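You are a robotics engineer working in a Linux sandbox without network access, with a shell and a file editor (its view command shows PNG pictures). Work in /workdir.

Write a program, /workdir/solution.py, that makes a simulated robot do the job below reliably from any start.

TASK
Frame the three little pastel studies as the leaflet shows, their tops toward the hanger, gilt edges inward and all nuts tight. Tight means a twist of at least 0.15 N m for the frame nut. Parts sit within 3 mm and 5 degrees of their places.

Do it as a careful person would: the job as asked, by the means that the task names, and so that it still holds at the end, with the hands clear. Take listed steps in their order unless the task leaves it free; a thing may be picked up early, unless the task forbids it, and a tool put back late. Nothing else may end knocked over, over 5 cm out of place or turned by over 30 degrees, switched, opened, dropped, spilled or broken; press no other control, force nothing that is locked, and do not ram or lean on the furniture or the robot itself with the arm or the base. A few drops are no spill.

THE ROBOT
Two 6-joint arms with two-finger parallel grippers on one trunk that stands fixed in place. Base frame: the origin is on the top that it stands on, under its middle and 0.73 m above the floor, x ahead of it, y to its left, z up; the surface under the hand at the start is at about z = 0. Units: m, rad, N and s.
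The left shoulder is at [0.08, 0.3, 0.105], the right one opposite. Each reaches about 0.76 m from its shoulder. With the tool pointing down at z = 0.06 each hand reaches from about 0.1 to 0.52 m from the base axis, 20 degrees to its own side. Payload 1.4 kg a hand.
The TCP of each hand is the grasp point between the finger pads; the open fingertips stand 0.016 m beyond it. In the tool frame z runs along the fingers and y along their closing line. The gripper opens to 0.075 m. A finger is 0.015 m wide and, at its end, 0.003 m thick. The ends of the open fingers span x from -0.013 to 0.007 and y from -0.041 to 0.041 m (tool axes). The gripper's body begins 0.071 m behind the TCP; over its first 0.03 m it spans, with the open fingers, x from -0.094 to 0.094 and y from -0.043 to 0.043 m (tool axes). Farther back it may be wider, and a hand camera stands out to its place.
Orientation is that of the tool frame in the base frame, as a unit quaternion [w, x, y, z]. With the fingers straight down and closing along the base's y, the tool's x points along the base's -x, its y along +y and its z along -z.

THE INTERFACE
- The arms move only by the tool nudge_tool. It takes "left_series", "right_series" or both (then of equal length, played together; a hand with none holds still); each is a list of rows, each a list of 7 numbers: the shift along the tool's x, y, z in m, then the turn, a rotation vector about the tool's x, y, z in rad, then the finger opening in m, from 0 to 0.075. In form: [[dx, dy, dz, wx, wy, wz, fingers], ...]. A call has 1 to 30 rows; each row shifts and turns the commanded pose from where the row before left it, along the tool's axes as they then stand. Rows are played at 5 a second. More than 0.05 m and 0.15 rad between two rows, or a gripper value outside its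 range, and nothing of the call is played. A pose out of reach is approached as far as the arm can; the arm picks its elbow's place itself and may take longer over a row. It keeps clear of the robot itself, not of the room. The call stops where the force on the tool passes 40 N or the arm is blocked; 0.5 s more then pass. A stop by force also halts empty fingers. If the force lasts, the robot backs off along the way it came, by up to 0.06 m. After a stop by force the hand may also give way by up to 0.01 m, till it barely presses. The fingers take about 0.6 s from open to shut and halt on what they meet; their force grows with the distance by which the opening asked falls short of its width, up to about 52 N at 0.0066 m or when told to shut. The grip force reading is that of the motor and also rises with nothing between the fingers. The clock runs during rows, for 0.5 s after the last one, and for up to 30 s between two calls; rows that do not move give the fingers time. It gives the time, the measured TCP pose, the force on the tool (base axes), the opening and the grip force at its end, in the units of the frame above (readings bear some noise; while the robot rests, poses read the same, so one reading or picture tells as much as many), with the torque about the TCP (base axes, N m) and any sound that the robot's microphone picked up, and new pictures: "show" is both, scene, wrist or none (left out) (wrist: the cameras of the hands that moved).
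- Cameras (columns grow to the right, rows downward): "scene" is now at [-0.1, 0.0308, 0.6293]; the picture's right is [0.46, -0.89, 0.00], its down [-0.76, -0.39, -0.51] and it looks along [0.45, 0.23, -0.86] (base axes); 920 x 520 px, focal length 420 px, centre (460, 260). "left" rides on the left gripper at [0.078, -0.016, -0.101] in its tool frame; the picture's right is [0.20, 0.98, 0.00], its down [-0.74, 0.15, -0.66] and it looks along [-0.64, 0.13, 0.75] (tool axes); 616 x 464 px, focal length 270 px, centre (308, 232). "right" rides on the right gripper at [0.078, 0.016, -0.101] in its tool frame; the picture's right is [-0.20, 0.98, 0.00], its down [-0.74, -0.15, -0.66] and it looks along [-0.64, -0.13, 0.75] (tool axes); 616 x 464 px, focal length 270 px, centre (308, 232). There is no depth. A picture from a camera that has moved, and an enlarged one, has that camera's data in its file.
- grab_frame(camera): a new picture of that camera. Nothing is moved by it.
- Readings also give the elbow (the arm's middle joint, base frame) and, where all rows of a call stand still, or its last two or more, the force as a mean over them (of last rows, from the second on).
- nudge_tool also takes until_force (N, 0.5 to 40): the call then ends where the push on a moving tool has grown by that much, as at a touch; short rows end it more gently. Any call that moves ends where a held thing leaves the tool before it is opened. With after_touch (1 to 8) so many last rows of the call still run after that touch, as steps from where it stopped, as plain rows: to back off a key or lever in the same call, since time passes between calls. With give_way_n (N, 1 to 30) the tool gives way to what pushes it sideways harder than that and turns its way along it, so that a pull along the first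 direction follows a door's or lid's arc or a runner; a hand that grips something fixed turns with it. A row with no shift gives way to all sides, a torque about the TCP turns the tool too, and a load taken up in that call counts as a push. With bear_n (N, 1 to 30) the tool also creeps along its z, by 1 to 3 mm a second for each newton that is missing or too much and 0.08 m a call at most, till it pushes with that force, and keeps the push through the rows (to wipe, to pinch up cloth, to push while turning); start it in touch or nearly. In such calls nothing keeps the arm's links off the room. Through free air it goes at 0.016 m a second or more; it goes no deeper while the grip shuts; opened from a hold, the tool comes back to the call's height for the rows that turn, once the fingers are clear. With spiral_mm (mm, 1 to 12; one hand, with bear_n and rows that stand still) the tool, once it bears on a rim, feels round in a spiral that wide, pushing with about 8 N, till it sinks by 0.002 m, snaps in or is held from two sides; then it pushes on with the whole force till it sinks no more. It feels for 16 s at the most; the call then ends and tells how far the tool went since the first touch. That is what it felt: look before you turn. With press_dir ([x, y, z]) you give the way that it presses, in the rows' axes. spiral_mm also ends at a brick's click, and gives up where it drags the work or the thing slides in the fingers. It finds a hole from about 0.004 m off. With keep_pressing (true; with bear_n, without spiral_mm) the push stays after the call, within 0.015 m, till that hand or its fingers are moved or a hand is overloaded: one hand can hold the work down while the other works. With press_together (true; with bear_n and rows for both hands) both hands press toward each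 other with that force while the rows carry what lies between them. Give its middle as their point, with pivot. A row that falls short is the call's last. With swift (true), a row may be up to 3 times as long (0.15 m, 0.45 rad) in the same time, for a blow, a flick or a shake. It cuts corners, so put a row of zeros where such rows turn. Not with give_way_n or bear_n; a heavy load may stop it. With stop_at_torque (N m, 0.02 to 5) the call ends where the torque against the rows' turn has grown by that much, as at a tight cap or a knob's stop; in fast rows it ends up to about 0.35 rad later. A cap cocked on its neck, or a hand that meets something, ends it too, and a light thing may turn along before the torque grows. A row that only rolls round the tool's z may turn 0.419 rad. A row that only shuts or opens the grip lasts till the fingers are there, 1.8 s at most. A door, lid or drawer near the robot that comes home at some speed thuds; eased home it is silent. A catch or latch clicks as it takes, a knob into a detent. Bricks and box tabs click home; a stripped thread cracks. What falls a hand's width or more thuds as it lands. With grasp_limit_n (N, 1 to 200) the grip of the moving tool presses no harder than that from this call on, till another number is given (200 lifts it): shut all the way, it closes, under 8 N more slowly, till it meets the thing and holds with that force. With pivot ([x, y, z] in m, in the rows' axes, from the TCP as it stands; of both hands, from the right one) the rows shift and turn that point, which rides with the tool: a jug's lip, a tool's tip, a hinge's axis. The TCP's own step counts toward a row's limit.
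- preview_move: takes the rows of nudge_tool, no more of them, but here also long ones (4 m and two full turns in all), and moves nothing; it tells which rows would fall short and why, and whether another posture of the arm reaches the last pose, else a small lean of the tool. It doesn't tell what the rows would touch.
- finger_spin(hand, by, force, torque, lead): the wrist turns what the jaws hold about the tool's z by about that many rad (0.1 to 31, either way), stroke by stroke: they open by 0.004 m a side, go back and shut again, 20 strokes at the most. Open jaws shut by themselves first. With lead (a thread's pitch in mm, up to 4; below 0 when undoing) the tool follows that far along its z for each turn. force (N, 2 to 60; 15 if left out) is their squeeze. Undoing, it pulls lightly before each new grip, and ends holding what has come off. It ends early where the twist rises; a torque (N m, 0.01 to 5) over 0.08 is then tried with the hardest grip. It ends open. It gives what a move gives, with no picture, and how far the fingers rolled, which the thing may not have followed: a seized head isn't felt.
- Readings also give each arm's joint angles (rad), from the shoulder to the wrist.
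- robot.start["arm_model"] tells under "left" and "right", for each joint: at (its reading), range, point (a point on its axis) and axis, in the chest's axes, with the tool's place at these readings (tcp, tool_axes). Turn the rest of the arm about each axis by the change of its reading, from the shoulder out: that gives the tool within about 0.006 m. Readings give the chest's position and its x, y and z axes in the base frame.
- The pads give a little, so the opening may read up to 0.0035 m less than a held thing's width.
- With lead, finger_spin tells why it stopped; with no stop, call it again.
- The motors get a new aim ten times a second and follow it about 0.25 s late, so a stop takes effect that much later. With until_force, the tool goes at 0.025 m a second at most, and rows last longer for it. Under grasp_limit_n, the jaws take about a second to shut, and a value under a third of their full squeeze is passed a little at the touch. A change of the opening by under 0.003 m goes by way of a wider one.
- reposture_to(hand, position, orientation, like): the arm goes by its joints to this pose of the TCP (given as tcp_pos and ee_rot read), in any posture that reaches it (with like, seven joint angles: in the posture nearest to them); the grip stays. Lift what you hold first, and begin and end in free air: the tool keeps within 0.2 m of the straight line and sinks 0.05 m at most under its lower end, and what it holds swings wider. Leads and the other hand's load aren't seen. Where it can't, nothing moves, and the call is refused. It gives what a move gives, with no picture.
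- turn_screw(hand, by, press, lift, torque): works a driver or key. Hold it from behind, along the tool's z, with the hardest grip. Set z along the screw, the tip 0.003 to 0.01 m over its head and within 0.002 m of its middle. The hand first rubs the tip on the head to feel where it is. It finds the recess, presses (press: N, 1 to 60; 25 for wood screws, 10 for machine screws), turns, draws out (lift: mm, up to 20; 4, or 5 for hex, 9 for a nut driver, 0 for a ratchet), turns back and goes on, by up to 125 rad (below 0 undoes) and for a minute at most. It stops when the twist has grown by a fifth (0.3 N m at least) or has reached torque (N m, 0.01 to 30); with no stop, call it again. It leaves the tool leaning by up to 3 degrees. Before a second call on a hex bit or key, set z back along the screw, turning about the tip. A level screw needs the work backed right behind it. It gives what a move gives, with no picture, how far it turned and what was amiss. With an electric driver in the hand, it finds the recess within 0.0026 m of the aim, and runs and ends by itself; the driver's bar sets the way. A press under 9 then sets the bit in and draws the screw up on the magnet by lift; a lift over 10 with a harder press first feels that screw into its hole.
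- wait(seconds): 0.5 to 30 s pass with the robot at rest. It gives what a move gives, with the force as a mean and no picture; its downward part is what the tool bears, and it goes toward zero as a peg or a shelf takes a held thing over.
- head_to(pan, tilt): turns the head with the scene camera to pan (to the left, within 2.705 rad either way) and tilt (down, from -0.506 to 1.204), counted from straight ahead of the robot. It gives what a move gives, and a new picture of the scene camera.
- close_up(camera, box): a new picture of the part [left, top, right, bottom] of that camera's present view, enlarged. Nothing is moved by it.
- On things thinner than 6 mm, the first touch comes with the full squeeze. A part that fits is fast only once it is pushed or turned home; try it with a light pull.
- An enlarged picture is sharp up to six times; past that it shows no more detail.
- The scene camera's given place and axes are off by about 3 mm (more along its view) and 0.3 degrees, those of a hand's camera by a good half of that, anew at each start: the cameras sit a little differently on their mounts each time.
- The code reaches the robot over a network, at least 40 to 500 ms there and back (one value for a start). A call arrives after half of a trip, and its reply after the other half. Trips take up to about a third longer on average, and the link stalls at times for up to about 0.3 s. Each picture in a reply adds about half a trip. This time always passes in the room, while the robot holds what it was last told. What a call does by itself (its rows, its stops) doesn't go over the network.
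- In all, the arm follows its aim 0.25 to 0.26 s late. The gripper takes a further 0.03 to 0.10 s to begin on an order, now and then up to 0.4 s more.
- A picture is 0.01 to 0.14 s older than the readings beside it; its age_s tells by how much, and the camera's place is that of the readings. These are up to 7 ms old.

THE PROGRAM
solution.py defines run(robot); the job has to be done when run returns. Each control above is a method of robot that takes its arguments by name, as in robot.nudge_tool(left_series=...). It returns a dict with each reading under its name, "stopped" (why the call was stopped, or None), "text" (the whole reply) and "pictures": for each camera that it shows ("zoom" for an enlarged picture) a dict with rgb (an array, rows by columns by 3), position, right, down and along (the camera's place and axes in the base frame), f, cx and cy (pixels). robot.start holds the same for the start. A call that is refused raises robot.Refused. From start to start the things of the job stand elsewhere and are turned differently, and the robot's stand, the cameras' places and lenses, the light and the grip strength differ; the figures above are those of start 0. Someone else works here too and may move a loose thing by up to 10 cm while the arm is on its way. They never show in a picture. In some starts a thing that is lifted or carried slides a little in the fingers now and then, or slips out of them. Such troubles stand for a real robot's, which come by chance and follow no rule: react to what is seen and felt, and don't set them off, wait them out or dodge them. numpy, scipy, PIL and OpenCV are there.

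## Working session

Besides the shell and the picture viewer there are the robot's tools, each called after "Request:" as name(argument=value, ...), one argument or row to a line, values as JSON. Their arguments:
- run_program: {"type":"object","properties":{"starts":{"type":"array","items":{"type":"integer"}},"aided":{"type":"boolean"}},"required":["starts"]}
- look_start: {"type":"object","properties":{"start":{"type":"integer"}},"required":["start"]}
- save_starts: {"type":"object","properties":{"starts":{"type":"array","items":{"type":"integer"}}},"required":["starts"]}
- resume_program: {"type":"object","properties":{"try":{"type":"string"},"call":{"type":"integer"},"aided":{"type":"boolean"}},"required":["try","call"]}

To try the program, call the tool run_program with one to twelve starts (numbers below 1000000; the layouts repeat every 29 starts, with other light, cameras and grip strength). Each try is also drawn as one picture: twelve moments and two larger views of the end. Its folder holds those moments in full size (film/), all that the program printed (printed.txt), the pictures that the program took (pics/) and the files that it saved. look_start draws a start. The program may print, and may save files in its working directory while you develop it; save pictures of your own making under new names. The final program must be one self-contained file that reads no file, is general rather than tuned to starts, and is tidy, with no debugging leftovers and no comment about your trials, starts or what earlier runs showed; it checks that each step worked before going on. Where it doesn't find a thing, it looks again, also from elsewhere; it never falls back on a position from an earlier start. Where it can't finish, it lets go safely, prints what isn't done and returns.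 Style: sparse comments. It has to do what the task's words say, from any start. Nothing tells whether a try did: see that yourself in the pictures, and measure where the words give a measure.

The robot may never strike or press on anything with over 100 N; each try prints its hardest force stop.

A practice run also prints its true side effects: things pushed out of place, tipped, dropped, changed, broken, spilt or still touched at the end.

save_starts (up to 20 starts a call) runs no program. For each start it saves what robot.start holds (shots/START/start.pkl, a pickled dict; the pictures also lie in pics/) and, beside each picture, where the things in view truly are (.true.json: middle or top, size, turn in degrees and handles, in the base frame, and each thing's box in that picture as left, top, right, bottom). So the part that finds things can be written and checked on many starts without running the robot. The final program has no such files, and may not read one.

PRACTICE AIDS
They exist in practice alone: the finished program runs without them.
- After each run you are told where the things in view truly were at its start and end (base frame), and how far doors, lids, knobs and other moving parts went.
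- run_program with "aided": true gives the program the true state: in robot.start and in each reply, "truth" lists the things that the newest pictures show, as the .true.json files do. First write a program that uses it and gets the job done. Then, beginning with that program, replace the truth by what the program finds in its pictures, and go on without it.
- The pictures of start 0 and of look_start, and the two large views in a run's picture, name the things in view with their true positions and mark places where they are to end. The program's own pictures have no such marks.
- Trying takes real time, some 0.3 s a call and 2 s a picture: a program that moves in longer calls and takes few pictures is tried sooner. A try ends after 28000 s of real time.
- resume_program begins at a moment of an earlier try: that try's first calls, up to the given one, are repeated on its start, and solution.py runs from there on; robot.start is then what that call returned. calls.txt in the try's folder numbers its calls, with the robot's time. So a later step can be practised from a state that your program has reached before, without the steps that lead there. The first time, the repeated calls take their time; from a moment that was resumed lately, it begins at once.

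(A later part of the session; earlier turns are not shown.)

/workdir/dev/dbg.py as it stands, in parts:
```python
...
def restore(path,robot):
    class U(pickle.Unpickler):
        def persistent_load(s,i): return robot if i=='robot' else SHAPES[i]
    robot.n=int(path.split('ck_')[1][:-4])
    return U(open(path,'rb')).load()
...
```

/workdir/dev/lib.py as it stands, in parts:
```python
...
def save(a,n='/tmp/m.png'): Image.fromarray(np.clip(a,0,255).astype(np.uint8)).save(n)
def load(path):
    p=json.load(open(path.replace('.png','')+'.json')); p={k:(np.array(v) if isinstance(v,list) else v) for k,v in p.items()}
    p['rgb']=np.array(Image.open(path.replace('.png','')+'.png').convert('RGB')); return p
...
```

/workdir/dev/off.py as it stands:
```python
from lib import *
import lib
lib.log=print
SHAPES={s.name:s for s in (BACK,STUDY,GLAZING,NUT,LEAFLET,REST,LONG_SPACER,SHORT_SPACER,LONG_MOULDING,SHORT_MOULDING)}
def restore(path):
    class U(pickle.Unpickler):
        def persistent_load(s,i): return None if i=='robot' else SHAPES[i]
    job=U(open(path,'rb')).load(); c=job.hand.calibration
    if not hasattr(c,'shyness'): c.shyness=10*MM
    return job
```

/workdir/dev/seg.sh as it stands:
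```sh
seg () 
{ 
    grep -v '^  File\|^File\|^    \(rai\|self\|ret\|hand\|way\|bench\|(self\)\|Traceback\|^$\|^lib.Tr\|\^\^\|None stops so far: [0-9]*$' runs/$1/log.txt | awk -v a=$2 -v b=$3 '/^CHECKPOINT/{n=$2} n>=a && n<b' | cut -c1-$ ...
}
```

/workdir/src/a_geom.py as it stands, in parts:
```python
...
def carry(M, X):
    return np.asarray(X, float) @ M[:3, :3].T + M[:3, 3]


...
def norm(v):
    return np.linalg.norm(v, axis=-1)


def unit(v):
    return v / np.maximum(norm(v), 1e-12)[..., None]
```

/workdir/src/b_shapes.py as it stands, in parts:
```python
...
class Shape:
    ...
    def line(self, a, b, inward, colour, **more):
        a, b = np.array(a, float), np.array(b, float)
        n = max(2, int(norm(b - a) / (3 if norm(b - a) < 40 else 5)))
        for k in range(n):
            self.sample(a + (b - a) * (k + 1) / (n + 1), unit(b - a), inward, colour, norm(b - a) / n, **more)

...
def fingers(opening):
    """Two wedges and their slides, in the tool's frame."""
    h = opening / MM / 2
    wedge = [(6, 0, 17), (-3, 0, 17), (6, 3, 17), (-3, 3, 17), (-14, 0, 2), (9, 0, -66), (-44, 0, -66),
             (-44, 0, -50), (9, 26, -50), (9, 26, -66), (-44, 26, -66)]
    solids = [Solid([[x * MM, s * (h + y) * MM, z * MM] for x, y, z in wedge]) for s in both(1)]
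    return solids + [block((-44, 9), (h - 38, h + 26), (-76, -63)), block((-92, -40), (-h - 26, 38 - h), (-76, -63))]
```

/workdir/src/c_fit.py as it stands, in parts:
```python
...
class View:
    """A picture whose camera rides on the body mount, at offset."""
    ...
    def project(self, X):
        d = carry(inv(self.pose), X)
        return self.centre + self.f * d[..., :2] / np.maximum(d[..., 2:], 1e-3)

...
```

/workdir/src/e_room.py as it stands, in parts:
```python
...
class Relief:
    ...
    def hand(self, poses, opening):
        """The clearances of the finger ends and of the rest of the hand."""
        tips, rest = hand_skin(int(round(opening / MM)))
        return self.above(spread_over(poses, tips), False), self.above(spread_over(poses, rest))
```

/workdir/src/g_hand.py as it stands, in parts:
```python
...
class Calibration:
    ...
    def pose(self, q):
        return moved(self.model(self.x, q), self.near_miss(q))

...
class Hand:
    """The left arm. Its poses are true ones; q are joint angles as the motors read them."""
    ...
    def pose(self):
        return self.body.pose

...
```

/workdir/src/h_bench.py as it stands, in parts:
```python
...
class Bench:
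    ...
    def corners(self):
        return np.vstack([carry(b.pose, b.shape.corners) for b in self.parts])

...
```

```bash
cd /workdir; grep 'PLAN\|^TROUBLE\|TIGHT\|CHECKPOINT' runs/049_start49/log.txt | cut -c1-150 | awk '/CHECKPOINT/{printf " @%s\n",$2;next}{printf "%s | ",$0}' | tail -24; echo; grep 'PLAN\|^TROUBLE\|TIGHT\|CHECKPOINT' runs/049_start56/log.txt | cut -c1-150 | awk '/CHECKPOINT/{printf " @%s\n",$2;next}{printf "%s | ",$0}' | tail -26
```

```text
PLAN shift [516.2 174.5 9.0 | yaw 43.65 lean 0.00] [321.0 153.6 9.0 | yaw 45.57 lean 0.00] long moulding [0.6 67.9 33.0 | yaw -179.92 lean 0.00] [62.1 |  @594
PLAN place short moulding 3.014090077237994 [39.1 -0.0 20.2 | yaw 180.00 lean 175.00] [125.0 0.0 33.0 | yaw 90.00 lean 0.00] | TROUBLE the arm stopped: stopped in row 9 (left hand): the arm was blocked (arm near the robot's body); the commanded pose is now the measured one |  @596
PLAN shift [325.9 152.7 9.0 | yaw 46.24 lean 0.00] [355.7 194.6 9.0 | yaw 23.11 lean 0.00] long moulding [0.6 67.9 33.0 | yaw -179.92 lean 0.00] [0.0  |  @624
PLAN fetch short moulding [159.3 235.5 9.0 | yaw -89.33 lean 0.00] [167.4 143.0 9.0 | yaw -81.18 lean 0.00] [72.9 0.0 20.2 | yaw 0.00 lean 175.00] |  @641
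PLAN place short moulding 0.8116633301603144 [15.9 0.0 20.2 | yaw 0.00 lean 165.00] [125.0 0.0 33.0 | yaw 90.00 lean 0.00] |  @674
PLAN place nut 0.0 [0.0 0.0 21.5 | yaw 0.00 lean 180.00] [-125.0 -68.0 47.0 | yaw -140.00 lean 0.00] | TROUBLE lost sight of the nut in the hand |  @702
PLAN place nut 0.0 [0.0 0.0 21.5 | yaw 0.00 lean 180.00] [-125.0 -68.0 47.0 | yaw -160.00 lean 0.00] |  @755
PLAN tighten [-125.0 -68.0 47.0 | yaw 0.00 lean 0.00] 25 | TIGHT True 6.183333333333334 |  @832
PLAN place nut 0.0 [0.0 0.0 21.5 | yaw 0.00 lean 180.00] [-125.0 68.0 47.0 | yaw -80.00 lean 0.00] |  @866
PLAN tighten [-125.0 68.0 47.0 | yaw 0.00 lean 0.00] 25 | TIGHT True 6.105555555555556 |  @942
PLAN rake [691.2 210.4 9.0 | yaw 0.20 lean 0.00] [703.1 209.8 35.0 | yaw 81.93 lean 134.00] [-69.3, 9.8, -0.0] |  @961
PLAN fetch nut [630.1 220.4 9.0 | yaw 0.26 lean 0.00] [540.5 238.8 9.0 | yaw 0.26 lean 0.00] [-1.9 0.5 22.2 | yaw -15.00 lean 150.00] |  @979
PLAN place nut 0.31222524421894016 [-0.4 -0.6 21.8 | yaw -120.00 lean 170.00] [125.0 68.0 47.0 | yaw -160.00 lean 0.00] | TROUBLE missed the nut |  @990
PLAN place nut 0.3869102315231758 [-0.4 -0.6 21.8 | yaw -120.00 lean 170.00] [125.0 68.0 47.0 | yaw 0.00 lean 0.00] | TROUBLE missed the nut |  @1007
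PLAN place nut 0.4355437242073308 [-0.4 -0.6 21.8 | yaw -120.00 lean 170.00] [125.0 68.0 47.0 | yaw 0.00 lean 0.00] | TROUBLE lost sight of the frame |  @1037
PLAN place nut 0.31472237224671695 [-0.4 -0.6 21.8 | yaw -120.00 lean 170.00] [125.0 68.0 47.0 | yaw -160.00 lean 0.00] |  @1092
PLAN tighten [125.0 68.0 47.0 | yaw 0.00 lean 0.00] 25 | TIGHT True 6.202777777777778 |  @1172
PLAN shift [329.8 197.4 9.0 | yaw 30.03 lean 0.03] [297.3 197.3 9.0 | yaw 37.31 lean 0.03] long moulding [0.6 67.9 33.0 | yaw -179.92 lean 0.00] [40.8 |  @1190
PLAN rake [751.1 211.1 9.0 | yaw 0.07 lean 0.00] [760.7 210.6 33.0 | yaw -87.32 lean 124.00] [-69.9, -3.3, -0.0] | TROUBLE the nut did not follow |  @1211
PLAN rake [725.5 209.7 9.0 | yaw 0.03 lean 0.00] [736.9 209.1 34.6 | yaw -87.72 lean 132.00] [-69.9, -2.8, -0.0] |  @1234
PLAN rake [669.9 208.0 9.0 | yaw -0.02 lean 0.00] [681.7 207.3 35.0 | yaw 81.43 lean 134.00] [-69.2, 10.4, -0.0] |  @1252
PLAN fetch nut [608.2 217.5 9.0 | yaw 0.01 lean 0.00] [522.0 246.5 9.0 | yaw 0.01 lean 0.00] [-1.9 -0.5 22.2 | yaw 15.00 lean 150.00] |  @1270
PLAN place nut 0.16744396976023324 [-0.2 0.7 21.8 | yaw 105.00 lean 170.00] [125.0 -68.0 47.0 | yaw -40.00 lean 0.00] |  @1308
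PLAN tighten [125.0 -68.0 47.0 | yaw 0.00 lean 0.00] 14 | TIGHT True 6.1444444444444475 |  @1442

PLAN place short moulding 3.050103524777494 [39.1 -0.0 20.2 | yaw 180.00 lean 175.00] [125.0 0.0 33.0 | yaw 90.00 lean 0.00] | TROUBLE the arm stopped: stopped in row 12 (left hand): the arm was blocked (arm near the robot's body); the commanded pose is now the measured one |  @562
PLAN shift [320.8 153.8 9.0 | yaw 39.61 lean 0.00] [370.5 159.7 9.0 | yaw 22.72 lean 0.00] long moulding [0.0 67.9 33.0 | yaw -179.77 lean 0.00] [20.4 |  @587
PLAN fetch short moulding [166.0 240.8 9.0 | yaw -90.50 lean 0.00] [199.1 230.3 9.0 | yaw -115.25 lean 0.00] [77.0 0.0 19.2 | yaw 0.00 lean 150.00] | TROUBLE missed the short moulding |  @598
PLAN shift [361.2 157.8 9.0 | yaw 23.69 lean 0.00] [370.3 188.8 9.0 | yaw 19.75 lean 0.00] long moulding [0.0 67.9 33.0 | yaw -179.77 lean 0.00] [-20. |  @625
PLAN shift [365.5 177.7 9.0 | yaw 18.97 lean 0.00] [367.4 178.2 9.0 | yaw 18.89 lean 0.00] short moulding [-124.5 -0.1 33.0 | yaw -90.06 lean 0.00] [- |  @639
PLAN shift [364.2 178.9 9.0 | yaw 19.40 lean 0.00] [365.8 178.7 9.0 | yaw 18.87 lean 0.00] long moulding [0.0 67.9 33.0 | yaw -179.77 lean 0.00] [20.4 |  @653
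PLAN shift [364.8 177.1 9.0 | yaw 19.07 lean 0.00] [344.4 158.0 9.0 | yaw 51.90 lean 0.00] long moulding [0.0 67.9 33.0 | yaw -179.77 lean 0.00] [0.0  |  @680
PLAN fetch short moulding [152.2 253.2 9.0 | yaw -74.61 lean 0.00] [208.1 243.7 9.0 | yaw -111.81 lean 0.00] [72.9 0.0 20.2 | yaw 0.00 lean 175.00] |  @700
PLAN place short moulding 0.04000000000000001 [0.9 -0.0 20.5 | yaw 180.00 lean 175.00] [125.0 0.0 33.0 | yaw 90.00 lean 0.00] |  @745
PLAN place nut 0.0 [0.0 0.0 21.5 | yaw 0.00 lean 180.00] [-125.0 68.0 47.0 | yaw -20.00 lean 0.00] |  @797
PLAN tighten [-125.0 68.0 47.0 | yaw 0.00 lean 0.00] 25 | TIGHT True 6.125000000000001 |  @877
PLAN place nut 0.16062500000000002 [-0.4 0.6 21.8 | yaw 120.00 lean 170.00] [125.0 68.0 47.0 | yaw 100.00 lean 0.00] |  @916
PLAN tighten [125.0 68.0 47.0 | yaw 0.00 lean 0.00] 25 | TIGHT True 6.241666666666667 |  @995
PLAN rake [697.2 205.1 9.0 | yaw 0.05 lean 0.00] [709.1 204.3 35.0 | yaw 81.53 lean 134.00] [-69.2, 10.3, -0.0] |  @1013
PLAN fetch nut [635.0 212.8 9.0 | yaw 0.07 lean 0.00] [530.1 250.2 9.0 | yaw 0.07 lean 0.00] [-1.7 1.0 22.2 | yaw -30.00 lean 150.00] |  @1034
PLAN place nut 0.07549269879713183 [-0.1 0.4 21.7 | yaw 105.00 lean 175.00] [-125.0 -68.0 47.0 | yaw -100.00 lean 0.00] |  @1069
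PLAN tighten [-125.0 -68.0 47.0 | yaw 0.00 lean 0.00] 14 | TIGHT True 6.183333333333337 |  @1200
PLAN shift [355.1 150.3 9.0 | yaw 55.27 lean 0.05] [320.1 156.7 9.0 | yaw 60.12 lean 0.05] long moulding [0.0 67.9 33.0 | yaw -179.77 lean 0.00] [0.0  |  @1225
PLAN rake [757.1 204.4 9.0 | yaw 0.12 lean 0.00] [767.3 202.2 33.8 | yaw 72.19 lean 128.00] [-66.6, 21.4, -0.0] |  @1245
PLAN rake [694.6 223.5 9.0 | yaw 0.12 lean 0.00] [706.5 223.1 35.0 | yaw 83.13 lean 134.00] [-69.5, 8.4, -0.0] |  @1262
PLAN fetch nut [631.9 230.1 9.0 | yaw 0.10 lean 0.00] [535.7 231.4 9.0 | yaw 0.10 lean 0.00] [-1.7 1.0 22.2 | yaw -30.00 lean 150.00] | TROUBLE the arm stopped: stopped in row 1 (left hand): the held thing left the tool; the commanded pose is now the measured one |  @1271
PLAN rake [754.6 157.4 9.0 | yaw 0.12 lean 0.00] [764.3 154.6 33.4 | yaw 68.40 lean 126.00] [-65.1, 25.8, -0.0] |  @1294
PLAN rake [696.0 181.1 9.0 | yaw 0.13 lean 0.00] [707.8 180.0 35.0 | yaw 79.42 lean 134.00] [-68.8, 12.9, -0.0] |  @1313
PLAN fetch nut [634.1 193.8 9.0 | yaw 0.15 lean 0.00] [523.7 210.2 9.0 | yaw 0.15 lean 0.00] [-2.0 0.0 22.2 | yaw 0.00 lean 150.00] | TROUBLE the nut did not follow |  @1329
PLAN place nut 0.16062500000000002 [-0.7 0.2 22.3 | yaw -15.00 lean 170.00] [125.0 -68.0 47.0 | yaw -120.00 lean 0.00] |  @1372
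PLAN tighten [125.0 -68.0 47.0 | yaw 0.00 lean 0.00] 25 | TIGHT True 6.144444444444445 |  @1451
```

```bash
cd /workdir; . dev/seg.sh; seg 049_start49 674 702 190 | grep -v '^    [a-z~^]' | tail -32; echo ------; seg 049_start49 979 1007 190 | grep -v '^    [a-z~^]' | grep -v 'strays\|polish' | head -40
```

```text
      hand moved [-1.4 -0.9 0.2 | 0.14 0.12 -0.40] sd [0.1 0.2 0.3 | 0.13 0.07 0.04] [265.1 83.6 100.3 | yaw -75.51 lean 179.54]
 fit#692 look reach 6 bbac:0.84/97 lmou:0.92/116 lmou:0.98/241 smou:0.64/202 smou:0.89/118 sspa:0.00/21 hhil:0.81/59 bbir:0.83/93 ppea:0.82/54 nnut:0.72/27
      hand moved [-0.3 -0.0 -0.0 | 0.01 0.01 -0.15] sd [0.2 0.2 0.3 | 0.13 0.07 0.08] [264.8 83.6 100.3 | yaw -76.35 lean 179.52]
      back moved [-0.0 -0.2 -0.0 | -0.00 0.00 -0.15] sd [0.1 0.1 0.0 | 0.00 0.00 0.07] [350.8 193.1 9.0 | yaw 24.24 lean 0.00]
      nut moved [-0.0 -0.0 -0.0 | -0.00 0.00 0.00] sd [0.3 0.2 0.3 | 0.25 0.25 0.25] [265.4 84.6 77.4 | yaw -116.15 lean 0.47]
 fit#692 refit reach 20 nnut:0.73/27
      nut moved [0.2 -0.0 -0.7 | 0.46 0.96 0.00] sd [1.0 0.4 1.5 | 1.27 2.52 0.30] [265.6 84.6 76.7 | yaw -116.15 lean 1.43]
slip? [-0.2 0.0 0.7 | 0.01 1.07 -0.00] 0.7215955073261843 0.7316864459971025 0.6471151378748614
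lined up [[-1.4, 0.4, 0.3]]
   read [[1.2, 3.9, -2.8]]
   read [[1.3, 3.9, -2.8]]
 fit#696 look reach 21 bbac:0.89/47 lmou:0.93/98 lmou:0.99/147 smou:0.76/108 smou:0.93/113 sspa:0.00/21 hhil:0.93/59 bbir:0.84/65 ppea:0.75/36
      hand moved [0.0 0.5 0.3 | -0.09 -0.17 -0.07] sd [0.1 0.2 0.2 | 0.12 0.07 0.04] [265.1 83.6 89.4 | yaw -82.18 lean 178.89]
 fit#696 look reach 6 bbac:0.79/95 lmou:0.91/111 lmou:0.99/235 smou:0.68/174 smou:0.93/113 sspa:0.00/21 hhil:0.93/59 bbir:0.80/100 ppea:0.80/54 nnut:0.77/26
      hand moved [0.0 0.2 0.0 | -0.02 -0.00 -0.13] sd [0.2 0.2 0.2 | 0.13 0.07 0.08] [265.2 83.8 89.4 | yaw -83.18 lean 178.87]
      back moved [0.3 0.0 -0.0 | -0.00 0.00 -0.14] sd [0.1 0.1 0.0 | 0.00 0.00 0.06] [351.1 193.1 9.0 | yaw 24.10 lean 0.01]
      nut moved [0.0 0.1 -0.0 | -0.01 0.00 -0.00] sd [0.3 0.2 0.3 | 0.25 0.25 0.25] [266.2 84.5 66.5 | yaw -116.13 lean 1.18]
 fit#696 refit reach 20 nnut:0.78/26
      nut moved [0.2 0.0 -0.7 | 0.42 0.89 -0.01] sd [1.0 0.4 1.4 | 1.26 2.50 0.30] [266.4 84.4 65.9 | yaw -116.13 lean 0.43]
slip? [-0.2 0.1 0.7 | 0.02 0.99 -0.00] 0.7666799906934659 0.7766820636158666 0.5934295745193244
   seen [[1.4, 4.5, -2.5]]
  truth [('frame nut', [0.757, 0.214, 0.016], -179.0, 0), ('frame nut', [0.697, 0.213, 0.016], -179.0, 0), ('frame nut', [0.27, 0.086, 0.076], 65.0, 2)]
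 fit#702 look reach 20 bbac:0.80/52 lmou:0.96/126 lmou:0.99/148 smou:0.73/113 smou:0.93/113 sspa:0.00/21 hhil:0.86/59 bbir:0.84/65 ppea:0.78/36
      hand moved [2.1 0.4 -0.7 | -0.13 -0.18 0.37] sd [0.1 0.2 0.3 | 0.12 0.06 0.04] [267.3 79.2 92.4 | yaw 55.65 lean 179.88]
 fit#702 look reach 6 bbac:0.78/100 lmou:0.93/138 lmou:0.98/221 smou:0.67/189 smou:0.93/113 sspa:0.00/21 hhil:0.86/59 bbir:0.83/103 ppea:0.82/56 nnut:0.59/33
      hand moved [-0.1 -0.1 0.0 | -0.02 -0.01 0.13] sd [0.2 0.2 0.3 | 0.12 0.06 0.08] [267.2 79.0 92.5 | yaw 75.71 lean 179.88]
      back moved [-0.3 0.0 -0.0 | -0.00 0.00 0.13] sd [0.1 0.1 0.0 | 0.00 0.00 0.07] [350.7 193.1 9.0 | yaw 24.23 lean 0.01]
      nut moved [-0.0 -0.0 -0.1 | -0.00 -0.00 -0.00] sd [0.3 0.2 0.3 | 0.25 0.25 0.25] [266.3 80.4 72.0 | yaw -115.55 lean 0.06]
 fit#702 refit reach 20 nnut:0.63/31
      nut moved [0.5 -0.2 -1.5 | 0.70 1.49 -0.00] sd [0.9 0.4 1.5 | 1.29 2.64 0.30] [266.9 80.2 70.5 | yaw -115.56 lean 1.61]
slip? [-0.5 0.1 1.5 | 0.02 1.65 -0.00] 0.585950712106468 0.6332921898763506 1.083362529337059
TROUBLE lost sight of the nut in the hand
------
CHECKPOINT 979 step t=0 pics 360 cpu 131 wall 2953
      back moved [-0.0 -0.0 0.0 | -0.00 0.00 -0.04] sd [0.1 0.1 0.0 | 0.00 0.00 0.03] [350.0 193.2 9.0 | yaw 23.59 lean 0.01]
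      nut moved [-0.0 -0.5 -0.0 | 0.00 -0.00 0.00] sd [0.8 0.6 0.0 | 0.00 0.00 0.70] [548.1 233.7 9.0 | yaw 0.16 lean 0.00]
      nut moved [-0.2 0.1 -0.0 | -0.00 0.00 -0.00] sd [0.6 0.5 0.0 | 0.00 0.00 0.70] [750.9 211.1 9.0 | yaw 0.07 lean 0.00]
PLAN place nut 0.31222524421894016 [-0.4 -0.6 21.8 | yaw -120.00 lean 170.00] [125.0 68.0 47.0 | yaw -160.00 lean 0.00]
 fit#983 look reach 23 bbac:0.85/34 lmou:0.97/60 lmou:0.99/38 smou:1.00/48 smou:0.75/89 sspa:0.00/11 hhil:0.85/21 bbir:0.85/50 ppea:0.99/33 nnut:0.79/30 nnut:0.86/21 rres:0.90/23
      hand moved [-0.5 0.8 -0.9 | -0.44 0.04 0.02] sd [0.2 0.1 0.2 | 0.07 0.03 0.05] [544.5 231.2 63.0 | yaw -121.51 lean 170.67]
 fit#983 look reach 5 bbac:0.86/37 lmou:0.85/140 lmou:0.99/37 smou:1.00/48 smou:0.81/185 sspa:0.00/11 hhil:0.90/48 bbir:0.85/50 ppea:0.99/33 nnut:0.91/62 nnut:0.85/21 rres:0.87/32
      hand moved [0.0 -0.2 0.0 | 0.01 -0.01 -0.06] sd [0.2 0.2 0.2 | 0.07 0.03 0.05] [544.5 231.0 63.0 | yaw -121.65 lean 170.66]
      nut moved [-0.0 -0.6 -0.0 | 0.00 0.00 0.01] sd [0.2 0.1 0.0 | 0.00 0.00 1.00] [548.2 233.6 9.0 | yaw 0.17 lean 0.00]
around nut [0.0 0.1 6.4 | 0.20 -0.30 -0.15]
grip nut 0.0 [-0.1 3.2 6.9 | 1.05 -0.44 0.11]
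TROUBLE missed the nut
CHECKPOINT 990 trouble t=1261 pics 363 cpu 132 wall 2977
      back moved [0.4 -0.3 0.0 | -0.00 0.00 -0.11] sd [0.0 0.0 0.0 | 0.00 0.00 0.02] [350.4 192.9 9.0 | yaw 23.48 lean 0.01]
      nut moved [3.5 3.1 0.0 | -0.00 0.00 0.00] sd [0.2 0.2 0.0 | 0.00 0.00 0.70] [551.7 236.7 9.0 | yaw 0.17 lean 0.00]
      nut moved [0.1 0.1 0.0 | -0.00 0.00 0.00] sd [0.3 0.2 0.0 | 0.00 0.00 0.70] [751.1 211.1 9.0 | yaw 0.07 lean 0.00]
PLAN place nut 0.3869102315231758 [-0.4 -0.6 21.8 | yaw -120.00 lean 170.00] [125.0 68.0 47.0 | yaw 0.00 lean 0.00]
 fit#1000 look reach 23 bbac:0.85/31 lmou:0.93/66 smou:0.98/31 smou:0.91/54 hhil:0.99/20 bbir:0.94/37 ppea:0.98/26 nnut:0.89/35 rres:0.92/18
      hand moved [-0.0 -0.3 -0.1 | 0.08 0.02 0.01] sd [0.2 0.2 0.2 | 0.07 0.03 0.05] [549.0 230.2 41.8 | yaw -110.97 lean 171.18]
 fit#1000 look reach 5 bbac:0.83/31 lmou:0.94/145 smou:0.98/31 smou:0.96/122 hhil:0.96/43 bbir:0.90/37 ppea:0.98/26 nnut:0.86/38 rres:0.99/28
      hand moved [0.3 0.4 0.2 | 0.08 0.02 0.04] sd [0.3 0.3 0.3 | 0.10 0.03 0.08] [549.3 230.6 42.0 | yaw -110.23 lean 171.12]
      nut moved [0.4 0.5 -0.0 | 0.00 -0.00 -0.00] sd [0.4 0.3 0.0 | 0.00 0.00 1.00] [552.1 237.3 9.0 | yaw 0.17 lean 0.00]
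around nut [0.7 -3.8 5.1 | -0.94 -0.57 -0.32]
grip nut 0.0 [-4.7 4.9 4.9 | 1.69 0.83 -0.51]
TROUBLE missed the nut
```

```bash
cd /workdir; . dev/seg.sh; seg 049_start49 1007 1037 190 | grep -v '^    [a-z~^]' | tail -14; echo -----; seg 049_start49 1190 1211 190 | grep -v '^    [a-z~^]' | tail -22; echo ------; seg 049_start56 1262 1271 190 | grep -v '^    [a-z~^]' | tail -14;  echo ------; seg 049_start56 1313 1329 190 | grep -v '^    [a-z~^]' | tail -22
```

```text
polish nut 0.22/0.14 -> 1.00/0.24 [-4.2 2.9 0.0 | -0.00 0.00 -0.00]
 fit#1030 look reach 22 bbac:0.34/62 lmou:0.92/30 lmou:1.00/141 smou:0.98/58 smou:0.77/50 sspa:0.02/14 hhil:0.96/15 bbir:0.94/39 ppea:0.79/59 nnut:0.81/22 rres:0.34/37
      hand moved [13.1 -5.2 1.7 | 0.28 -0.32 -2.27] sd [0.2 0.2 0.4 | 0.10 0.04 0.05] [472.2 299.3 69.4 | yaw -105.72 lean 169.54]
 fit#1030 look reach 6 bbac:0.48/80 lmou:0.42/129 lmou:0.99/221 smou:0.99/58 smou:0.85/198 sspa:0.04/14 hhil:0.78/75 bbir:0.91/39 ppea:0.79/59 nnut:1.00/24 nnut:0.83/22 rres:0.88/38
      hand moved [-10.4 3.7 -0.2 | -0.10 -0.01 1.92] sd [0.2 0.2 0.4 | 0.09 0.03 0.05] [461.8 303.0 69.2 | yaw -104.17 lean 169.64]
      back moved [-6.9 -0.3 -0.0 | -0.00 0.00 1.97] sd [0.1 0.1 0.0 | 0.00 0.00 0.05] [343.6 192.7 9.0 | yaw 25.49 lean 0.01]
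      nut moved [0.0 0.1 0.0 | -0.01 0.00 -0.00] sd [0.2 0.2 0.4 | 0.25 0.25 0.25] [463.3 304.0 53.0 | yaw 22.80 lean 2.65]
 fit#1037 look reach 21 bbac:0.32/64 lmou:0.89/22 lmou:0.97/174 smou:1.00/90 smou:0.80/59 sspa:0.01/19 hhil:0.75/18 bbir:0.99/34 ppea:0.84/59 nnut:0.76/20 rres:0.30/38
      hand moved [12.6 -3.4 -0.5 | -0.00 0.15 -2.28] sd [0.1 0.2 0.4 | 0.11 0.05 0.05] [448.6 301.5 84.4 | yaw -82.90 lean 170.89]
 fit#1037 look reach 6 bbac:0.31/87 lmou:0.26/117 lmou:0.68/258 smou:1.00/90 smou:0.29/215 sspa:0.01/19 hhil:0.37/84 bbir:0.98/34 ppea:0.85/59 nnut:1.00/24 nnut:0.76/20 rres:0.35/38
      hand moved [-0.3 -0.8 -0.5 | -0.01 0.14 0.33] sd [0.3 0.2 0.4 | 0.11 0.05 0.10] [448.2 300.8 83.9 | yaw -80.83 lean 170.89]
      back moved [0.3 -1.3 -0.0 | -0.00 -0.00 0.40] sd [0.2 0.2 0.0 | 0.00 0.00 0.11] [343.9 191.4 9.0 | yaw 25.89 lean 0.01]
      nut moved [-0.0 0.0 0.1 | -0.01 0.00 -0.00] sd [0.2 0.2 0.4 | 0.25 0.25 0.25] [449.1 301.5 67.6 | yaw 24.00 lean 0.99]
TROUBLE lost sight of the frame
-----
      hand moved [2.0 -0.5 3.3 | -0.07 -0.51 -0.01] sd [1.5 2.0 2.8 | 0.68 0.52 0.65] [698.6 210.2 58.9 | yaw -87.67 lean 124.87]
 fit#1211 look reach 29 nnut:0.17/35
      hand moved [-0.1 -0.5 -0.6 | -0.03 0.04 -0.04] sd [1.7 1.8 2.4 | 0.68 0.52 0.64] [685.5 214.5 50.1 | yaw -87.57 lean 125.42]
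 fit#1211 look reach 29 nnut:0.17/27
      hand moved [-0.0 1.2 0.4 | 0.05 -0.00 0.11] sd [1.5 2.4 2.5 | 0.69 0.53 0.66] [697.4 203.4 46.5 | yaw -87.26 lean 125.37]
 fit#1211 look reach 29 nnut:0.39/14
      hand moved [-7.7 2.1 -15.6 | 0.26 2.17 0.12] sd [1.8 1.6 2.1 | 0.69 0.53 0.62] [676.2 213.7 29.4 | yaw -86.61 lean 127.53]
 fit#1211 look reach 29 nnut:0.16/28
      hand moved [-3.3 0.9 -6.4 | 0.13 0.91 0.05] sd [1.6 2.2 2.5 | 0.69 0.53 0.65] [695.9 206.5 45.4 | yaw -87.09 lean 126.28]
 fit#1211 look reach 29 nnut:0.47/8
      hand moved [-5.7 1.7 -10.8 | 0.21 1.56 0.10] sd [1.7 2.5 2.6 | 0.70 0.56 0.65] [686.5 204.4 30.9 | yaw -86.81 lean 126.93]
 fit#1211 look reach 29 nnut:0.15/35
      hand moved [-0.5 -0.4 -0.8 | -0.00 0.13 -0.05] sd [1.6 2.0 2.8 | 0.69 0.52 0.65] [690.4 214.1 54.3 | yaw -87.52 lean 125.50]
 fit#1211 look reach 29 nnut:0.17/30
      hand moved [-0.6 -0.6 -1.1 | -0.01 0.15 -0.06] sd [1.7 2.0 2.4 | 0.69 0.52 0.65] [691.0 208.0 47.3 | yaw -87.55 lean 125.53]
 fit#1211 look reach 15 nnut:0.14/36 rres:0.88/25
      hand moved [-0.7 -1.7 1.6 | 0.19 0.04 -0.32] sd [5.5 6.9 7.3 | 3.38 2.59 3.10] [690.3 206.3 48.9 | yaw -87.50 lean 125.56]
      nut moved [-1.7 1.3 -0.0 | -0.00 -0.00 0.00] sd [2.8 3.0 0.0 | 0.00 0.00 1.00] [678.9 209.6 9.0 | yaw 0.06 lean 0.00]
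 fit#1211 refit reach 16 nnut:0.13/39
      nut moved [0.9 1.7 0.0 | -0.00 -0.00 -0.03] sd [0.6 0.6 0.0 | 0.00 0.00 2.50] [679.8 211.3 9.0 | yaw 0.03 lean 0.00]
polish nut 0.14/0.36 -> 0.13/0.39 [0.9 1.7 0.0 | -0.00 -0.00 -0.03]
TROUBLE the nut did not follow
------
      back moved [0.0 0.1 0.0 | -0.00 -0.00 0.02] sd [0.0 0.1 0.0 | 0.00 0.00 0.03] [325.8 156.6 9.0 | yaw 59.99 lean 0.01]
      nut moved [0.0 0.0 0.0 | 0.00 0.00 0.00] sd [1.5 1.5 0.0 | 0.01 0.01 0.70] [631.9 230.1 9.0 | yaw 0.10 lean 0.00]
 fit#1263 refit reach 16 
      nut moved [0.0 0.0 0.0 | 0.00 0.00 0.00] sd [7.0 7.0 0.0 | 0.01 0.01 2.50] [631.9 230.1 9.0 | yaw 0.10 lean 0.00]
polish nut 0.00/0.00 -> 0.00/0.00 [0.0 0.0 0.0 | 0.00 0.00 0.00]
PLAN fetch nut [631.9 230.1 9.0 | yaw 0.10 lean 0.00] [535.7 231.4 9.0 | yaw 0.10 lean 0.00] [-1.7 1.0 22.2 | yaw -30.00 lean 150.00]
 fit#1267 look reach 25 nnut:1.00/27 rres:1.00/10
      hand moved [-8.5 2.6 -3.1 | -0.98 1.43 0.83] sd [2.0 0.8 1.4 | 0.22 0.48 0.30] [606.2 242.6 49.3 | yaw -34.62 lean 151.57]
 fit#1267 look reach 5 smou:0.79/39 nnut:1.00/26 rres:0.90/36
      hand moved [-5.0 1.4 2.8 | 0.65 -0.54 0.54] sd [3.4 1.7 2.2 | 0.55 1.26 0.49] [601.2 244.0 52.1 | yaw -30.80 lean 151.43]
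      nut moved [0.3 0.0 -0.0 | 0.00 0.00 -0.00] sd [1.6 1.3 0.0 | 0.00 0.00 1.00] [632.2 230.1 9.0 | yaw 0.10 lean 0.00]
around nut [-0.3 1.0 -0.7 | -0.29 0.17 0.20]
   #1271 nudge_tool stopped= stopped in row 1 (left hand): the held thing left the tool; the commanded pose is now the measured one stops so far: 1 / stopped in row 1 (left hand): the held t
TROUBLE the arm stopped: stopped in row 1 (left hand): the held thing left the tool; the commanded pose is now the measured one
------
      hand moved [-2.6 0.1 0.4 | 0.48 -0.74 -0.10] sd [2.9 0.9 1.9 | 0.30 0.51 0.59] [603.6 197.0 53.8 | yaw -0.33 lean 150.43]
      nut moved [-0.7 0.4 0.0 | -0.00 -0.00 -0.01] sd [0.6 0.6 0.0 | 0.00 0.00 1.00] [633.5 194.3 9.0 | yaw 0.14 lean 0.00]
around nut [0.7 0.4 1.3 | 0.01 -0.04 -0.05]
grip nut 0.0221 [0.6 0.2 4.7 | -0.04 -0.27 -0.04]
 fit#1326 look reach 25 nnut:0.35/22 rres:0.98/43
      hand moved [-1.8 -2.5 -1.6 | -0.13 -0.02 0.06] sd [2.2 0.7 1.2 | 0.20 0.39 0.35] [630.2 191.9 34.2 | yaw -0.47 lean 149.72]
 fit#1326 look reach 4 lmou:0.86/15 smou:0.81/39 nnut:0.44/25 rres:0.90/77
      hand moved [-4.8 -0.6 2.0 | 0.36 0.08 0.71] sd [3.7 1.3 1.9 | 0.28 0.58 0.60] [625.4 191.3 36.2 | yaw 1.59 lean 149.79]
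      nut moved [0.2 0.0 -0.0 | -0.00 0.00 -0.01] sd [1.3 1.2 0.2 | 0.10 0.10 1.00] [633.6 194.3 9.0 | yaw 0.13 lean 0.00]
 fit#1326 refit reach 16 nnut:0.70/19
      nut moved [17.4 -2.7 0.0 | 0.00 -0.00 -0.00] sd [0.6 0.5 0.0 | 0.00 0.00 2.50] [651.0 191.6 9.0 | yaw 0.13 lean 0.00]
polish nut 0.44/0.25 -> 0.70/0.19 [17.4 -2.7 0.0 | 0.00 -0.00 -0.00]
sliding nut [633.6 194.3 9.0 | yaw 0.13 lean 0.00] left [-110.0 15.9 -0.0 | 0.00 0.00 0.02] [-4.6  0.  -1. ] [-0.01 -0.01  0.04] 0.0221
 fit#1329 look reach 26 lmou:0.84/34 smou:0.75/43 nnut:0.33/17 rres:1.00/34
      hand moved [-0.6 0.7 -0.8 | -0.04 0.47 0.01] sd [0.3 0.2 0.2 | 0.15 0.10 0.09] [519.2 210.5 33.5 | yaw -0.38 lean 150.61]
 fit#1329 look reach 8 lmou:0.90/82 lmou:1.00/21 smou:0.90/162 hhil:0.96/25 nnut:0.95/50 nnut:0.55/27 rres:1.00/43
      hand moved [0.0 0.0 -0.1 | -0.12 0.08 -0.02] sd [0.3 0.2 0.2 | 0.16 0.10 0.09] [519.2 210.5 33.4 | yaw -0.86 lean 150.70]
      nut moved [-1.0 3.5 0.0 | -0.00 0.00 0.06] sd [0.6 0.4 0.0 | 0.00 0.00 2.99] [521.0 215.6 9.0 | yaw 0.01 lean 0.00]
 fit#1329 refit reach 16 nnut:0.47/25
      nut moved [1.7 0.2 -0.0 | 0.00 0.00 -0.02] sd [0.6 0.4 0.0 | 0.00 0.00 2.50] [522.7 215.8 9.0 | yaw -0.01 lean 0.00]
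polish nut 0.55/0.26 -> 0.47/0.25 [1.7 0.2 -0.0 | 0.00 0.00 -0.02]
TROUBLE the nut did not follow
```

```bash
cd /workdir; cat > dev/mvs.py <<'E'
import json,sys,numpy as np
np.set_printoptions(precision=1,suppress=True,linewidth=200)
for l in open('/workdir/runs/%s/moves.txt'%sys.argv[1]):
    m=json.loads(l)
    if int(sys.argv[2])<=m['n']<=int(sys.argv[3]): print(m['n'],m['by'],'a',np.degrees(m['a']),'q-a',np.degrees(m['q'])-np.degrees(m['a']),'f',np.array(m['f']),'t',np.array(m['t'])*10,'w %.1f'%(m['w']*1000))
E
python3 dev/mvs.py 049_start49 979 1040; grep -h 'out of reach' runs/049_start4/log.txt | head -2 | cut -c1-500; ls runs/049_start49/pics | sed -n '715,740p'
```

```text
981 travel/reach_for a [  14.7   48.5   52.3   76.8   96.5 -104.2] q-a [-0.3  0.1 -0.7  0.6 -0.3  0.2] f [2.1 0.3 0.6] t [-0.3  0.4  0.7] w 42.0
984 go/reach_for a [  14.3   49.3   57.    71.3   96.8 -104.6] q-a [-0.1 -0.6 -0.2  0.5 -0.6  0.2] f [ 1.8 -1.2  2. ] t [0.1 0.2 0.3] w 42.0
985 settle/reach_for a [  14.3   49.4   57.4   70.8   96.8 -104.6] q-a [-0.2 -0.4 -0.4  0.6 -0.6  0.1] f [-5.7  1.1  0.9] t [0.3 1.3 1. ] w 42.0
986 settle/reach_for a [  14.4   49.6   58.1   70.1   97.2 -104.7] q-a [-0.1 -0.7 -1.   1.3 -0.6  0.1] f [ 3.5 -1.3  4. ] t [-2.5  2.2  0.2] w 42.0
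987 settle/reach_for a [  14.4   49.9   58.5   69.5   97.4 -104.6] q-a [-0.1 -1.2 -0.9  1.4 -0.8 -0. ] f [-10.7   2.1   2.1] t [-3.9  2.  -0.3] w 42.0
988 settle/reach_for a [  14.4   50.3   58.7   69.2   97.5 -104.6] q-a [ 0.2 -1.8 -0.6  1.2 -0.3 -0. ] f [-2.   0.7  5.7] t [-2.3  1.3 -0.7] w 42.0
989 settle/reach_for a [  14.2   50.9   58.5   69.2   97.3 -104.6] q-a [ 0.2 -1.9 -1.2  1.9 -0.2 -0.1] f [-5.6  1.2  5.3] t [-2.6  2.3 -0.2] w 42.0
990 grip/take a [  14.2   50.9   58.5   69.2   97.3 -104.6] q-a [ 0.1 -2.  -1.   1.9  0.7  0.1] f [-5.4  1.   4.7] t [-0.2  0.5  0. ] w 0.0
991 work/run a [  14.3   48.9   50.8   77.8   98.  -104.5] q-a [-0.1  0.9  1.6 -2.2 -0.  -0.1] f [-6.4  1.5 -1. ] t [ 0.8 -1.   0. ] w 0.0
993 work/run a [-57.3  27.3  62.7  86.   89.8   0.5] q-a [ 1.   0.9  3.1 -2.8  1.4  0.7] f [1.3 2.4 1.5] t [ 0.6  0.1 -0.2] w 0.0
998 travel/reach_for a [  14.5   49.8   49.9   78.    96.9 -104.4] q-a [-0.3  1.4  1.7 -2.2 -1.1  0. ] f [-3.9  1.4  0. ] t [ 0.2 -0.1  0. ] w 42.3
1001 go/reach_for a [  13.7   50.    55.8   71.6   96.7 -105.2] q-a [ 0.2  0.1 -0.8  0.6 -0.9  0.3] f [11.6 -4.   9.2] t [-2.7  5.2  1. ] w 42.3
1002 settle/reach_for a [  13.7   50.    56.2   71.2   96.7 -105.2] q-a [ 0.3  0.2 -1.1  0.9 -0.9  0.3] f [ 2.5 -2.   9.3] t [-3.   5.8  0.6] w 42.3
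1003 settle/reach_for a [  13.6   50.    57.3   70.2   97.2 -105.4] q-a [ 0.4 -0.5 -1.1  0.8 -1.3  0.3] f [10.  -5.8 10.4] t [-2.8  6.3  1.8] w 42.3
1004 settle/reach_for a [  13.4   50.3   57.5   70.1   97.7 -105.5] q-a [ 0.5 -0.9 -1.1  0.8 -1.8  0.3] f [-3.4 -1.6  9.5] t [-4.   6.2  1.5] w 42.3
1005 settle/reach_for a [  13.3   50.7   57.6   70.    98.1 -105.5] q-a [ 0.6 -1.3 -1.3  0.9 -2.2  0.3] f [ 1.2 -2.9 11.9] t [-4.5  6.   0.5] w 42.3
1006 settle/reach_for a [  13.2   51.1   57.8   70.    98.6 -105.5] q-a [ 0.7 -1.7 -1.2  0.7 -2.7  0.2] f [-0.1 -2.9 12.5] t [-4.6  6.8  1.3] w 42.3
1007 grip/take a [  13.2   51.1   57.8   70.    98.6 -105.5] q-a [ 0.6 -1.6 -0.9  2.3 -0.5 -0.3] f [-10.3   0.3  10.7] t [-4.6  4.1  0. ] w 0.0
1008 work/run a [  13.7   49.5   50.1   78.9   98.1 -105.8] q-a [-0.4  0.5  3.6 -4.9  0.   0.2] f [-10.5   2.6  -0.7] t [-0.3 -0.5  0. ] w 0.0
1010 work/run a [-57.3  27.3  62.7  86.   89.8   0.5] q-a [ 0.8 -0.2  7.6 -6.3  1.7  1.2] f [2.7 1.7 2. ] t [-0.1  0.  -0.1] w 0.0
1015 travel/reach_for a [  13.2   50.4   48.9   78.1   96.7 -105.7] q-a [-0.9  2.5  3.2 -3.9  0.1  0.3] f [-3.1  1.7  0.8] t [-0.3  0.2 -0.2] w 42.3
1018 go/reach_for a [  12.6   51.    54.1   72.4   96.5 -106.4] q-a [-0.5  1.4 -0.4  0.1  0.2  0. ] f [ 8.6 -2.2 12.4] t [-4.4  8.5 -0.8] w 42.3
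1019 settle/reach_for a [  12.6   51.    54.5   71.9   96.5 -106.4] q-a [-0.5  0.9  0.  -0.3  0.2  0. ] f [-3.6  0.7  9.4] t [-4.5  6.2 -0.6] w 42.3
1020 settle/reach_for a [  12.9   50.5   54.9   71.6   96.4 -106.4] q-a [-0.5  0.8  0.6 -1.   0.5  0.1] f [ 9.4 -2.2 10.5] t [-4.4  6.  -0.7] w 42.3
1021 settle/reach_for a [  13.    50.4   54.5   72.1   96.2 -106.4] q-a [-0.7  0.8  1.1 -1.7  0.6 -0.1] f [-0.5 -0.1  9.2] t [-2.6  7.2 -0.2] w 42.3
1022 settle/reach_for a [  13.2   50.3   54.    72.7   96.1 -106.3] q-a [-0.8  1.   1.5 -2.1  0.8 -0.2] f [-3.6  1.8  5.8] t [-3.1  5.2 -1. ] w 42.3
1023 settle/reach_for a [  13.3   50.2   53.7   73.3   95.9 -106.2] q-a [-0.9  1.2  1.7 -2.4  0.9 -0.3] f [-1.8  1.9  5.3] t [-2.8  3.6 -1.2] w 42.3
1024 grip/take a [  13.3   50.2   53.7   73.3   95.9 -106.2] q-a [-0.9  1.3  1.7 -0.7  0.9 -0.8] f [-5.   3.1  5.3] t [-2.8 -0.2 -3.5] w 21.0
1027 go/place a [  13.2   50.2   51.4   77.3   95.9 -106.8] q-a [-1.   2.3  2.  -3.1  0.9 -0.4] f [-17.1   3.5  -0.1] t [ 0.4 -4.4 -2. ] w 21.0
1028 travel/place a [  8.2  26.2  79.7  76.6  96.5 -87.5] q-a [-0.3  3.6  2.4 -8.4  0.5 -0.7] f [ 5.  -0.2  1.1] t [-0.1 -0.4 -0.1] w 21.0
1031 settle/line_up a [  7.8  25.3  82.8  75.1  96.2 -85.7] q-a [-0.1  3.1  1.5 -9.3  0.7 -0.3] f [ 8.  -2.8  2.8] t [0.3 0.6 0.1] w 21.0
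1032 settle/line_up a [  7.9  23.5  82.2  77.7  95.7 -85.5] q-a [-0.4  3.7  2.8 -8.7  1.  -0.2] f [ 2.6  0.  -3.1] t [-0.1 -1.8  0.5] w 21.0
1033 settle/line_up a [  8.   22.4  81.1  77.7  95.4 -85.5] q-a [-0.5  3.7  3.6 -5.7  0.6  0.1] f [-1.  -0.7 -2.2] t [ 1.  -1.1 -0.4] w 21.0
1034 settle/line_up a [  8.2  22.3  80.2  77.7  95.5 -85.6] q-a [-0.6  3.5  4.1 -5.5  0.1  0.1] f [-0.7  0.5 -2.1] t [ 0.3 -0.2  0.1] w 21.0
1035 settle/line_up a [  8.3  22.3  80.2  77.7  95.8 -85.7] q-a [-0.7  3.4  4.1 -5.5 -0.2  0.4] f [-0.3  0.7 -1.9] t [-0.2 -0.3  0. ] w 21.0
1038 go/put_back a [  7.7  25.5  81.9  74.8  95.6 -85.3] q-a [ 0.2  0.1 -0.1  0.  -0.   0. ] f [ 2.2 -0.1 -1.6] t [-0.1 -0.5  0. ] w 21.0
1039 travel/put_back a [  12.    50.7   54.1   74.4   96.5 -107.2] q-a [ 0.1 -0.7  0.3  0.  -0.1 -0. ] f [ 2.  -0.9  1. ] t [-0.1 -0.1 -0.2] w 21.0
1040 settle/put_back a [  12.    50.7   54.9   73.6   96.5 -107.2] q-a [ 0.2 -0.8 -0.1  0.3 -0.   0. ] f [2.7 0.  0.9] t [-0.2  0.6 -0.3] w 21.0
   #537 nudge_tool stopped= None left hand out of reach, approached as far as the arm can: row 1 (row 1: the arm can't take that pose from this posture; short by 0.0 m and 0.07 rad)
   #546 nudge_tool stopped= None left hand out of reach, approached as far as the arm can: row 2 (row 2: the arm would meet the robot's body; short by 0.007 m and 0.0 rad)
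613_left.json
613_left.png
614_zoom.json
614_zoom.png
616_left.json
616_left.png
617_zoom.json
617_zoom.png
619_left.json
619_left.png
620_zoom.json
620_zoom.png
622_left.json
622_left.png
623_zoom.json
623_zoom.png
625_left.json
625_left.png
626_zoom.json
626_zoom.png
628_left.json
628_left.png
629_zoom.json
629_zoom.png
631_left.json
631_left.png
```

```bash
cd /workdir; cat > /tmp/ov.py <<'E'
import sys; sys.path.insert(0,'/workdir/dev')
from off import *
def wire(im,view,pose,solids,k,col):
    for s in solids:
        h=ConvexHull(s.corners)
        for (a,b,c),eq,nb in zip(h.simplices,h.equations,h.neighbors):
            for (i,j),n in zip(((b,c),(a,c),(a,b)),nb):
                if abs(h.equations[n][:3]@eq[:3])<0.999:
                    uv=(view.project(carry(pose,s.corners[[i,j]]))+.5)*k
                    cv2.line(im,tuple(int(v) for v in uv[0]),tuple(int(v) for v in uv[1]),col,1,cv2.LINE_AA)
if __name__=='__main__':
    st=pickle.load(open('/workdir/shots/0/start.pkl','rb'))
    class R: start=st
    h=Hand(R)
    v=View(st['pictures']['left'],h.body,h.lens)
    im=cv2.resize((255*(v.rgb/255.)**0.5).astype(np.uint8),None,fx=1.5,fy=1.5)
    wire(im,v,h.pose,fingers(75*MM),1.5,(255,0,0))
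    save(im)
E
python3 /tmp/ov.py; grep -n 'close_up' runs/049_start49/calls.txt | sed -n '1,3p'; ls runs/049_start49/pics | grep '^98[0-9]\|^100[0-9]\|^1000' | grep png
```

```text
3:3 4.0 s close_up
4:4 4.1 s close_up
5:5 4.3 s close_up
1002_left.png
1003_zoom.png
1009_left.png
```

View /tmp/m.png

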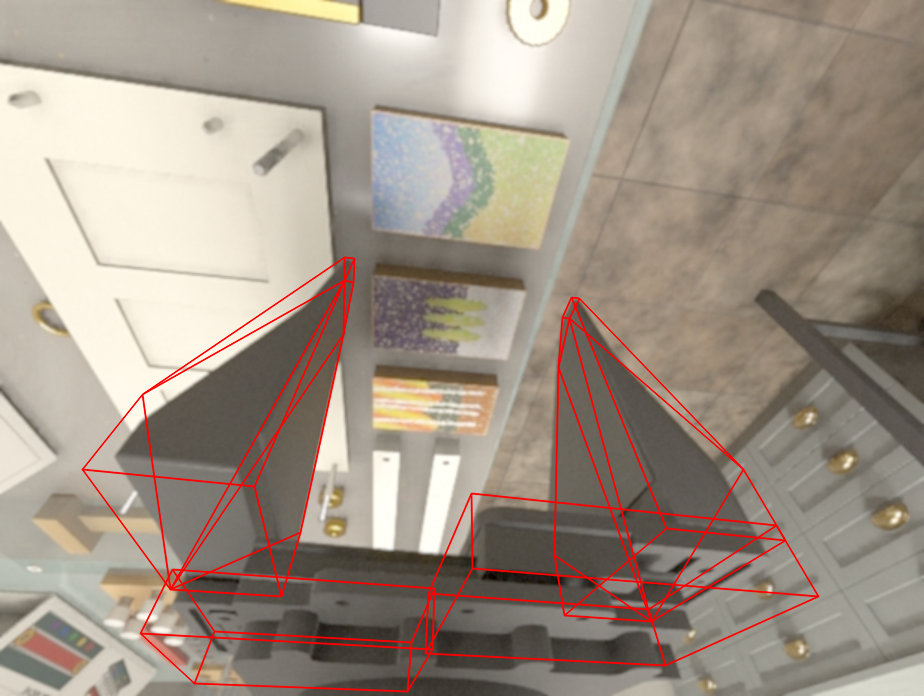

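```bash
cd /workdir; sed -n '975,986p' runs/049_start49/calls.txt; cat > /tmp/ov2.py <<'E'
import sys,re; sys.path.insert(0,'/workdir/dev'); sys.path.insert(0,'/tmp')
from ov import *
out=[]
for run in glob.glob('/workdir/runs/049_*'):
    calls=[l.split() for l in open(run+'/calls.txt')]
    zooms=sorted(glob.glob(run+'/pics/*_zoom.png'),key=lambda f:int(f.split('/')[-1].split('_')[0]))
    idx=[int(c[0]) for c in calls if c[-1]=='close_up' or 'close_up' in c]
    if len(idx)!=len(zooms): print(run,len(idx),len(zooms))
    z=dict(zip(idx,zooms))
    for ck in glob.glob(run+'/ck_*.pkl'):
        n=int(ck.split('ck_')[1][:-4])
        if n+1 not in z: continue
        j=restore(ck); M=j.hand.pose; eye=j.bench.head.pose[:3,3]
        s=unit(eye-M[:3,3])@M[:3,:3]; f=json.load(open(z[n+1][:-4]+'.json'))['f']
        out.append((abs(s[1]),f/norm(eye-M[:3,3]),ck,z[n+1],s))
for o in sorted(out,key=lambda o:-o[0]*o[1]**0.5)[:10]: print('%.2f %.0f'%o[:2],o[2:],)
pickle.dump(sorted(out,key=lambda o:-o[0]*o[1]**0.5),open('/tmp/side.pkl','wb'))
E
python3 /tmp/ov2.py
```

```text
975 1244.1 s close_up
976 1245.8 s nudge_tool
977 1247.0 s nudge_tool
978 1247.1 s grab_frame
979 1247.3 s close_up
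980 1248.0 s close_up
981 1253.6 s nudge_tool
982 1253.7 s grab_frame
983 1253.9 s close_up
984 1255.9 s nudge_tool
985 1256.7 s nudge_tool
986 1257.5 s nudge_tool
0.73 1588 ('/workdir/runs/049_start56/ck_1372.pkl', '/workdir/runs/049_start56/pics/1433_zoom.png', array([-0.1895, -0.7322, -0.6542]))
0.72 1557 ('/workdir/runs/049_start49/ck_1308.pkl', '/workdir/runs/049_start49/pics/1371_zoom.png', array([ 0.2227,  0.7231, -0.6538]))
0.70 1453 ('/workdir/runs/049_start12/ck_548.pkl', '/workdir/runs/049_start12/pics/596_zoom.png', array([ 0.0363, -0.6976, -0.7156]))
0.74 1284 ('/workdir/runs/049_start4/ck_597.pkl', '/workdir/runs/049_start4/pics/650_zoom.png', array([-0.0688, -0.7389, -0.6703]))
0.73 1281 ('/workdir/runs/049_start46/ck_621.pkl', '/workdir/runs/049_start46/pics/669_zoom.png', array([ 0.2742,  0.7347, -0.6205]))
0.69 1407 ('/workdir/runs/049_start29/ck_514.pkl', '/workdir/runs/049_start29/pics/559_zoom.png', array([-0.0352, -0.6946, -0.7185]))
0.73 1237 ('/workdir/runs/049_start49/ck_674.pkl', '/workdir/runs/049_start49/pics/723_zoom.png', array([ 0.1879,  0.7298, -0.6573]))
0.73 1215 ('/workdir/runs/049_start49/ck_1092.pkl', '/workdir/runs/049_start49/pics/1152_zoom.png', array([ 0.2812,  0.7266, -0.6269]))
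0.59 1834 ('/workdir/runs/049_start12/ck_582.pkl', '/workdir/runs/049_start12/pics/631_zoom.png', array([ 0.2935,  0.5908, -0.7515]))
0.71 1197 ('/workdir/runs/049_start29/ck_845.pkl', '/workdir/runs/049_start29/pics/900_zoom.png', array([ 0.1054, -0.7147, -0.6915]))
```

```bash
cd /workdir; cat > /tmp/ov3.py <<'E'
import sys,re; sys.path.insert(0,'/workdir/dev'); sys.path.insert(0,'/tmp')
from ov import *
out=pickle.load(open('/tmp/side.pkl','rb')); ims=[]
for o in [out[i] for i in (0,1,2,4)]:
    j=restore(o[2]); v=View(load(o[3]),j.bench.head); h=j.hand; k=2.2
    im=cv2.resize((255*(v.rgb/255.)**0.45).astype(np.uint8),None,fx=k,fy=k,interpolation=cv2.INTER_CUBIC)
    raw=im.copy()
    wire(im,v,h.pose,fingers(h.width),k,(255,0,0))
    c=(v.project(carry(h.pose,[-0.025,0,-0.04]))*k).astype(int)
    cr=lambda a: np.pad(a,((300,300),(300,300),(0,0)))[c[1]+300-210:c[1]+300+210,c[0]+300-290:c[0]+300+290]
    ims.append(np.hstack([cr(raw),cr(im)]))
save(np.vstack(ims))
E
python3 /tmp/ov3.py
```

```text
(no output)
```

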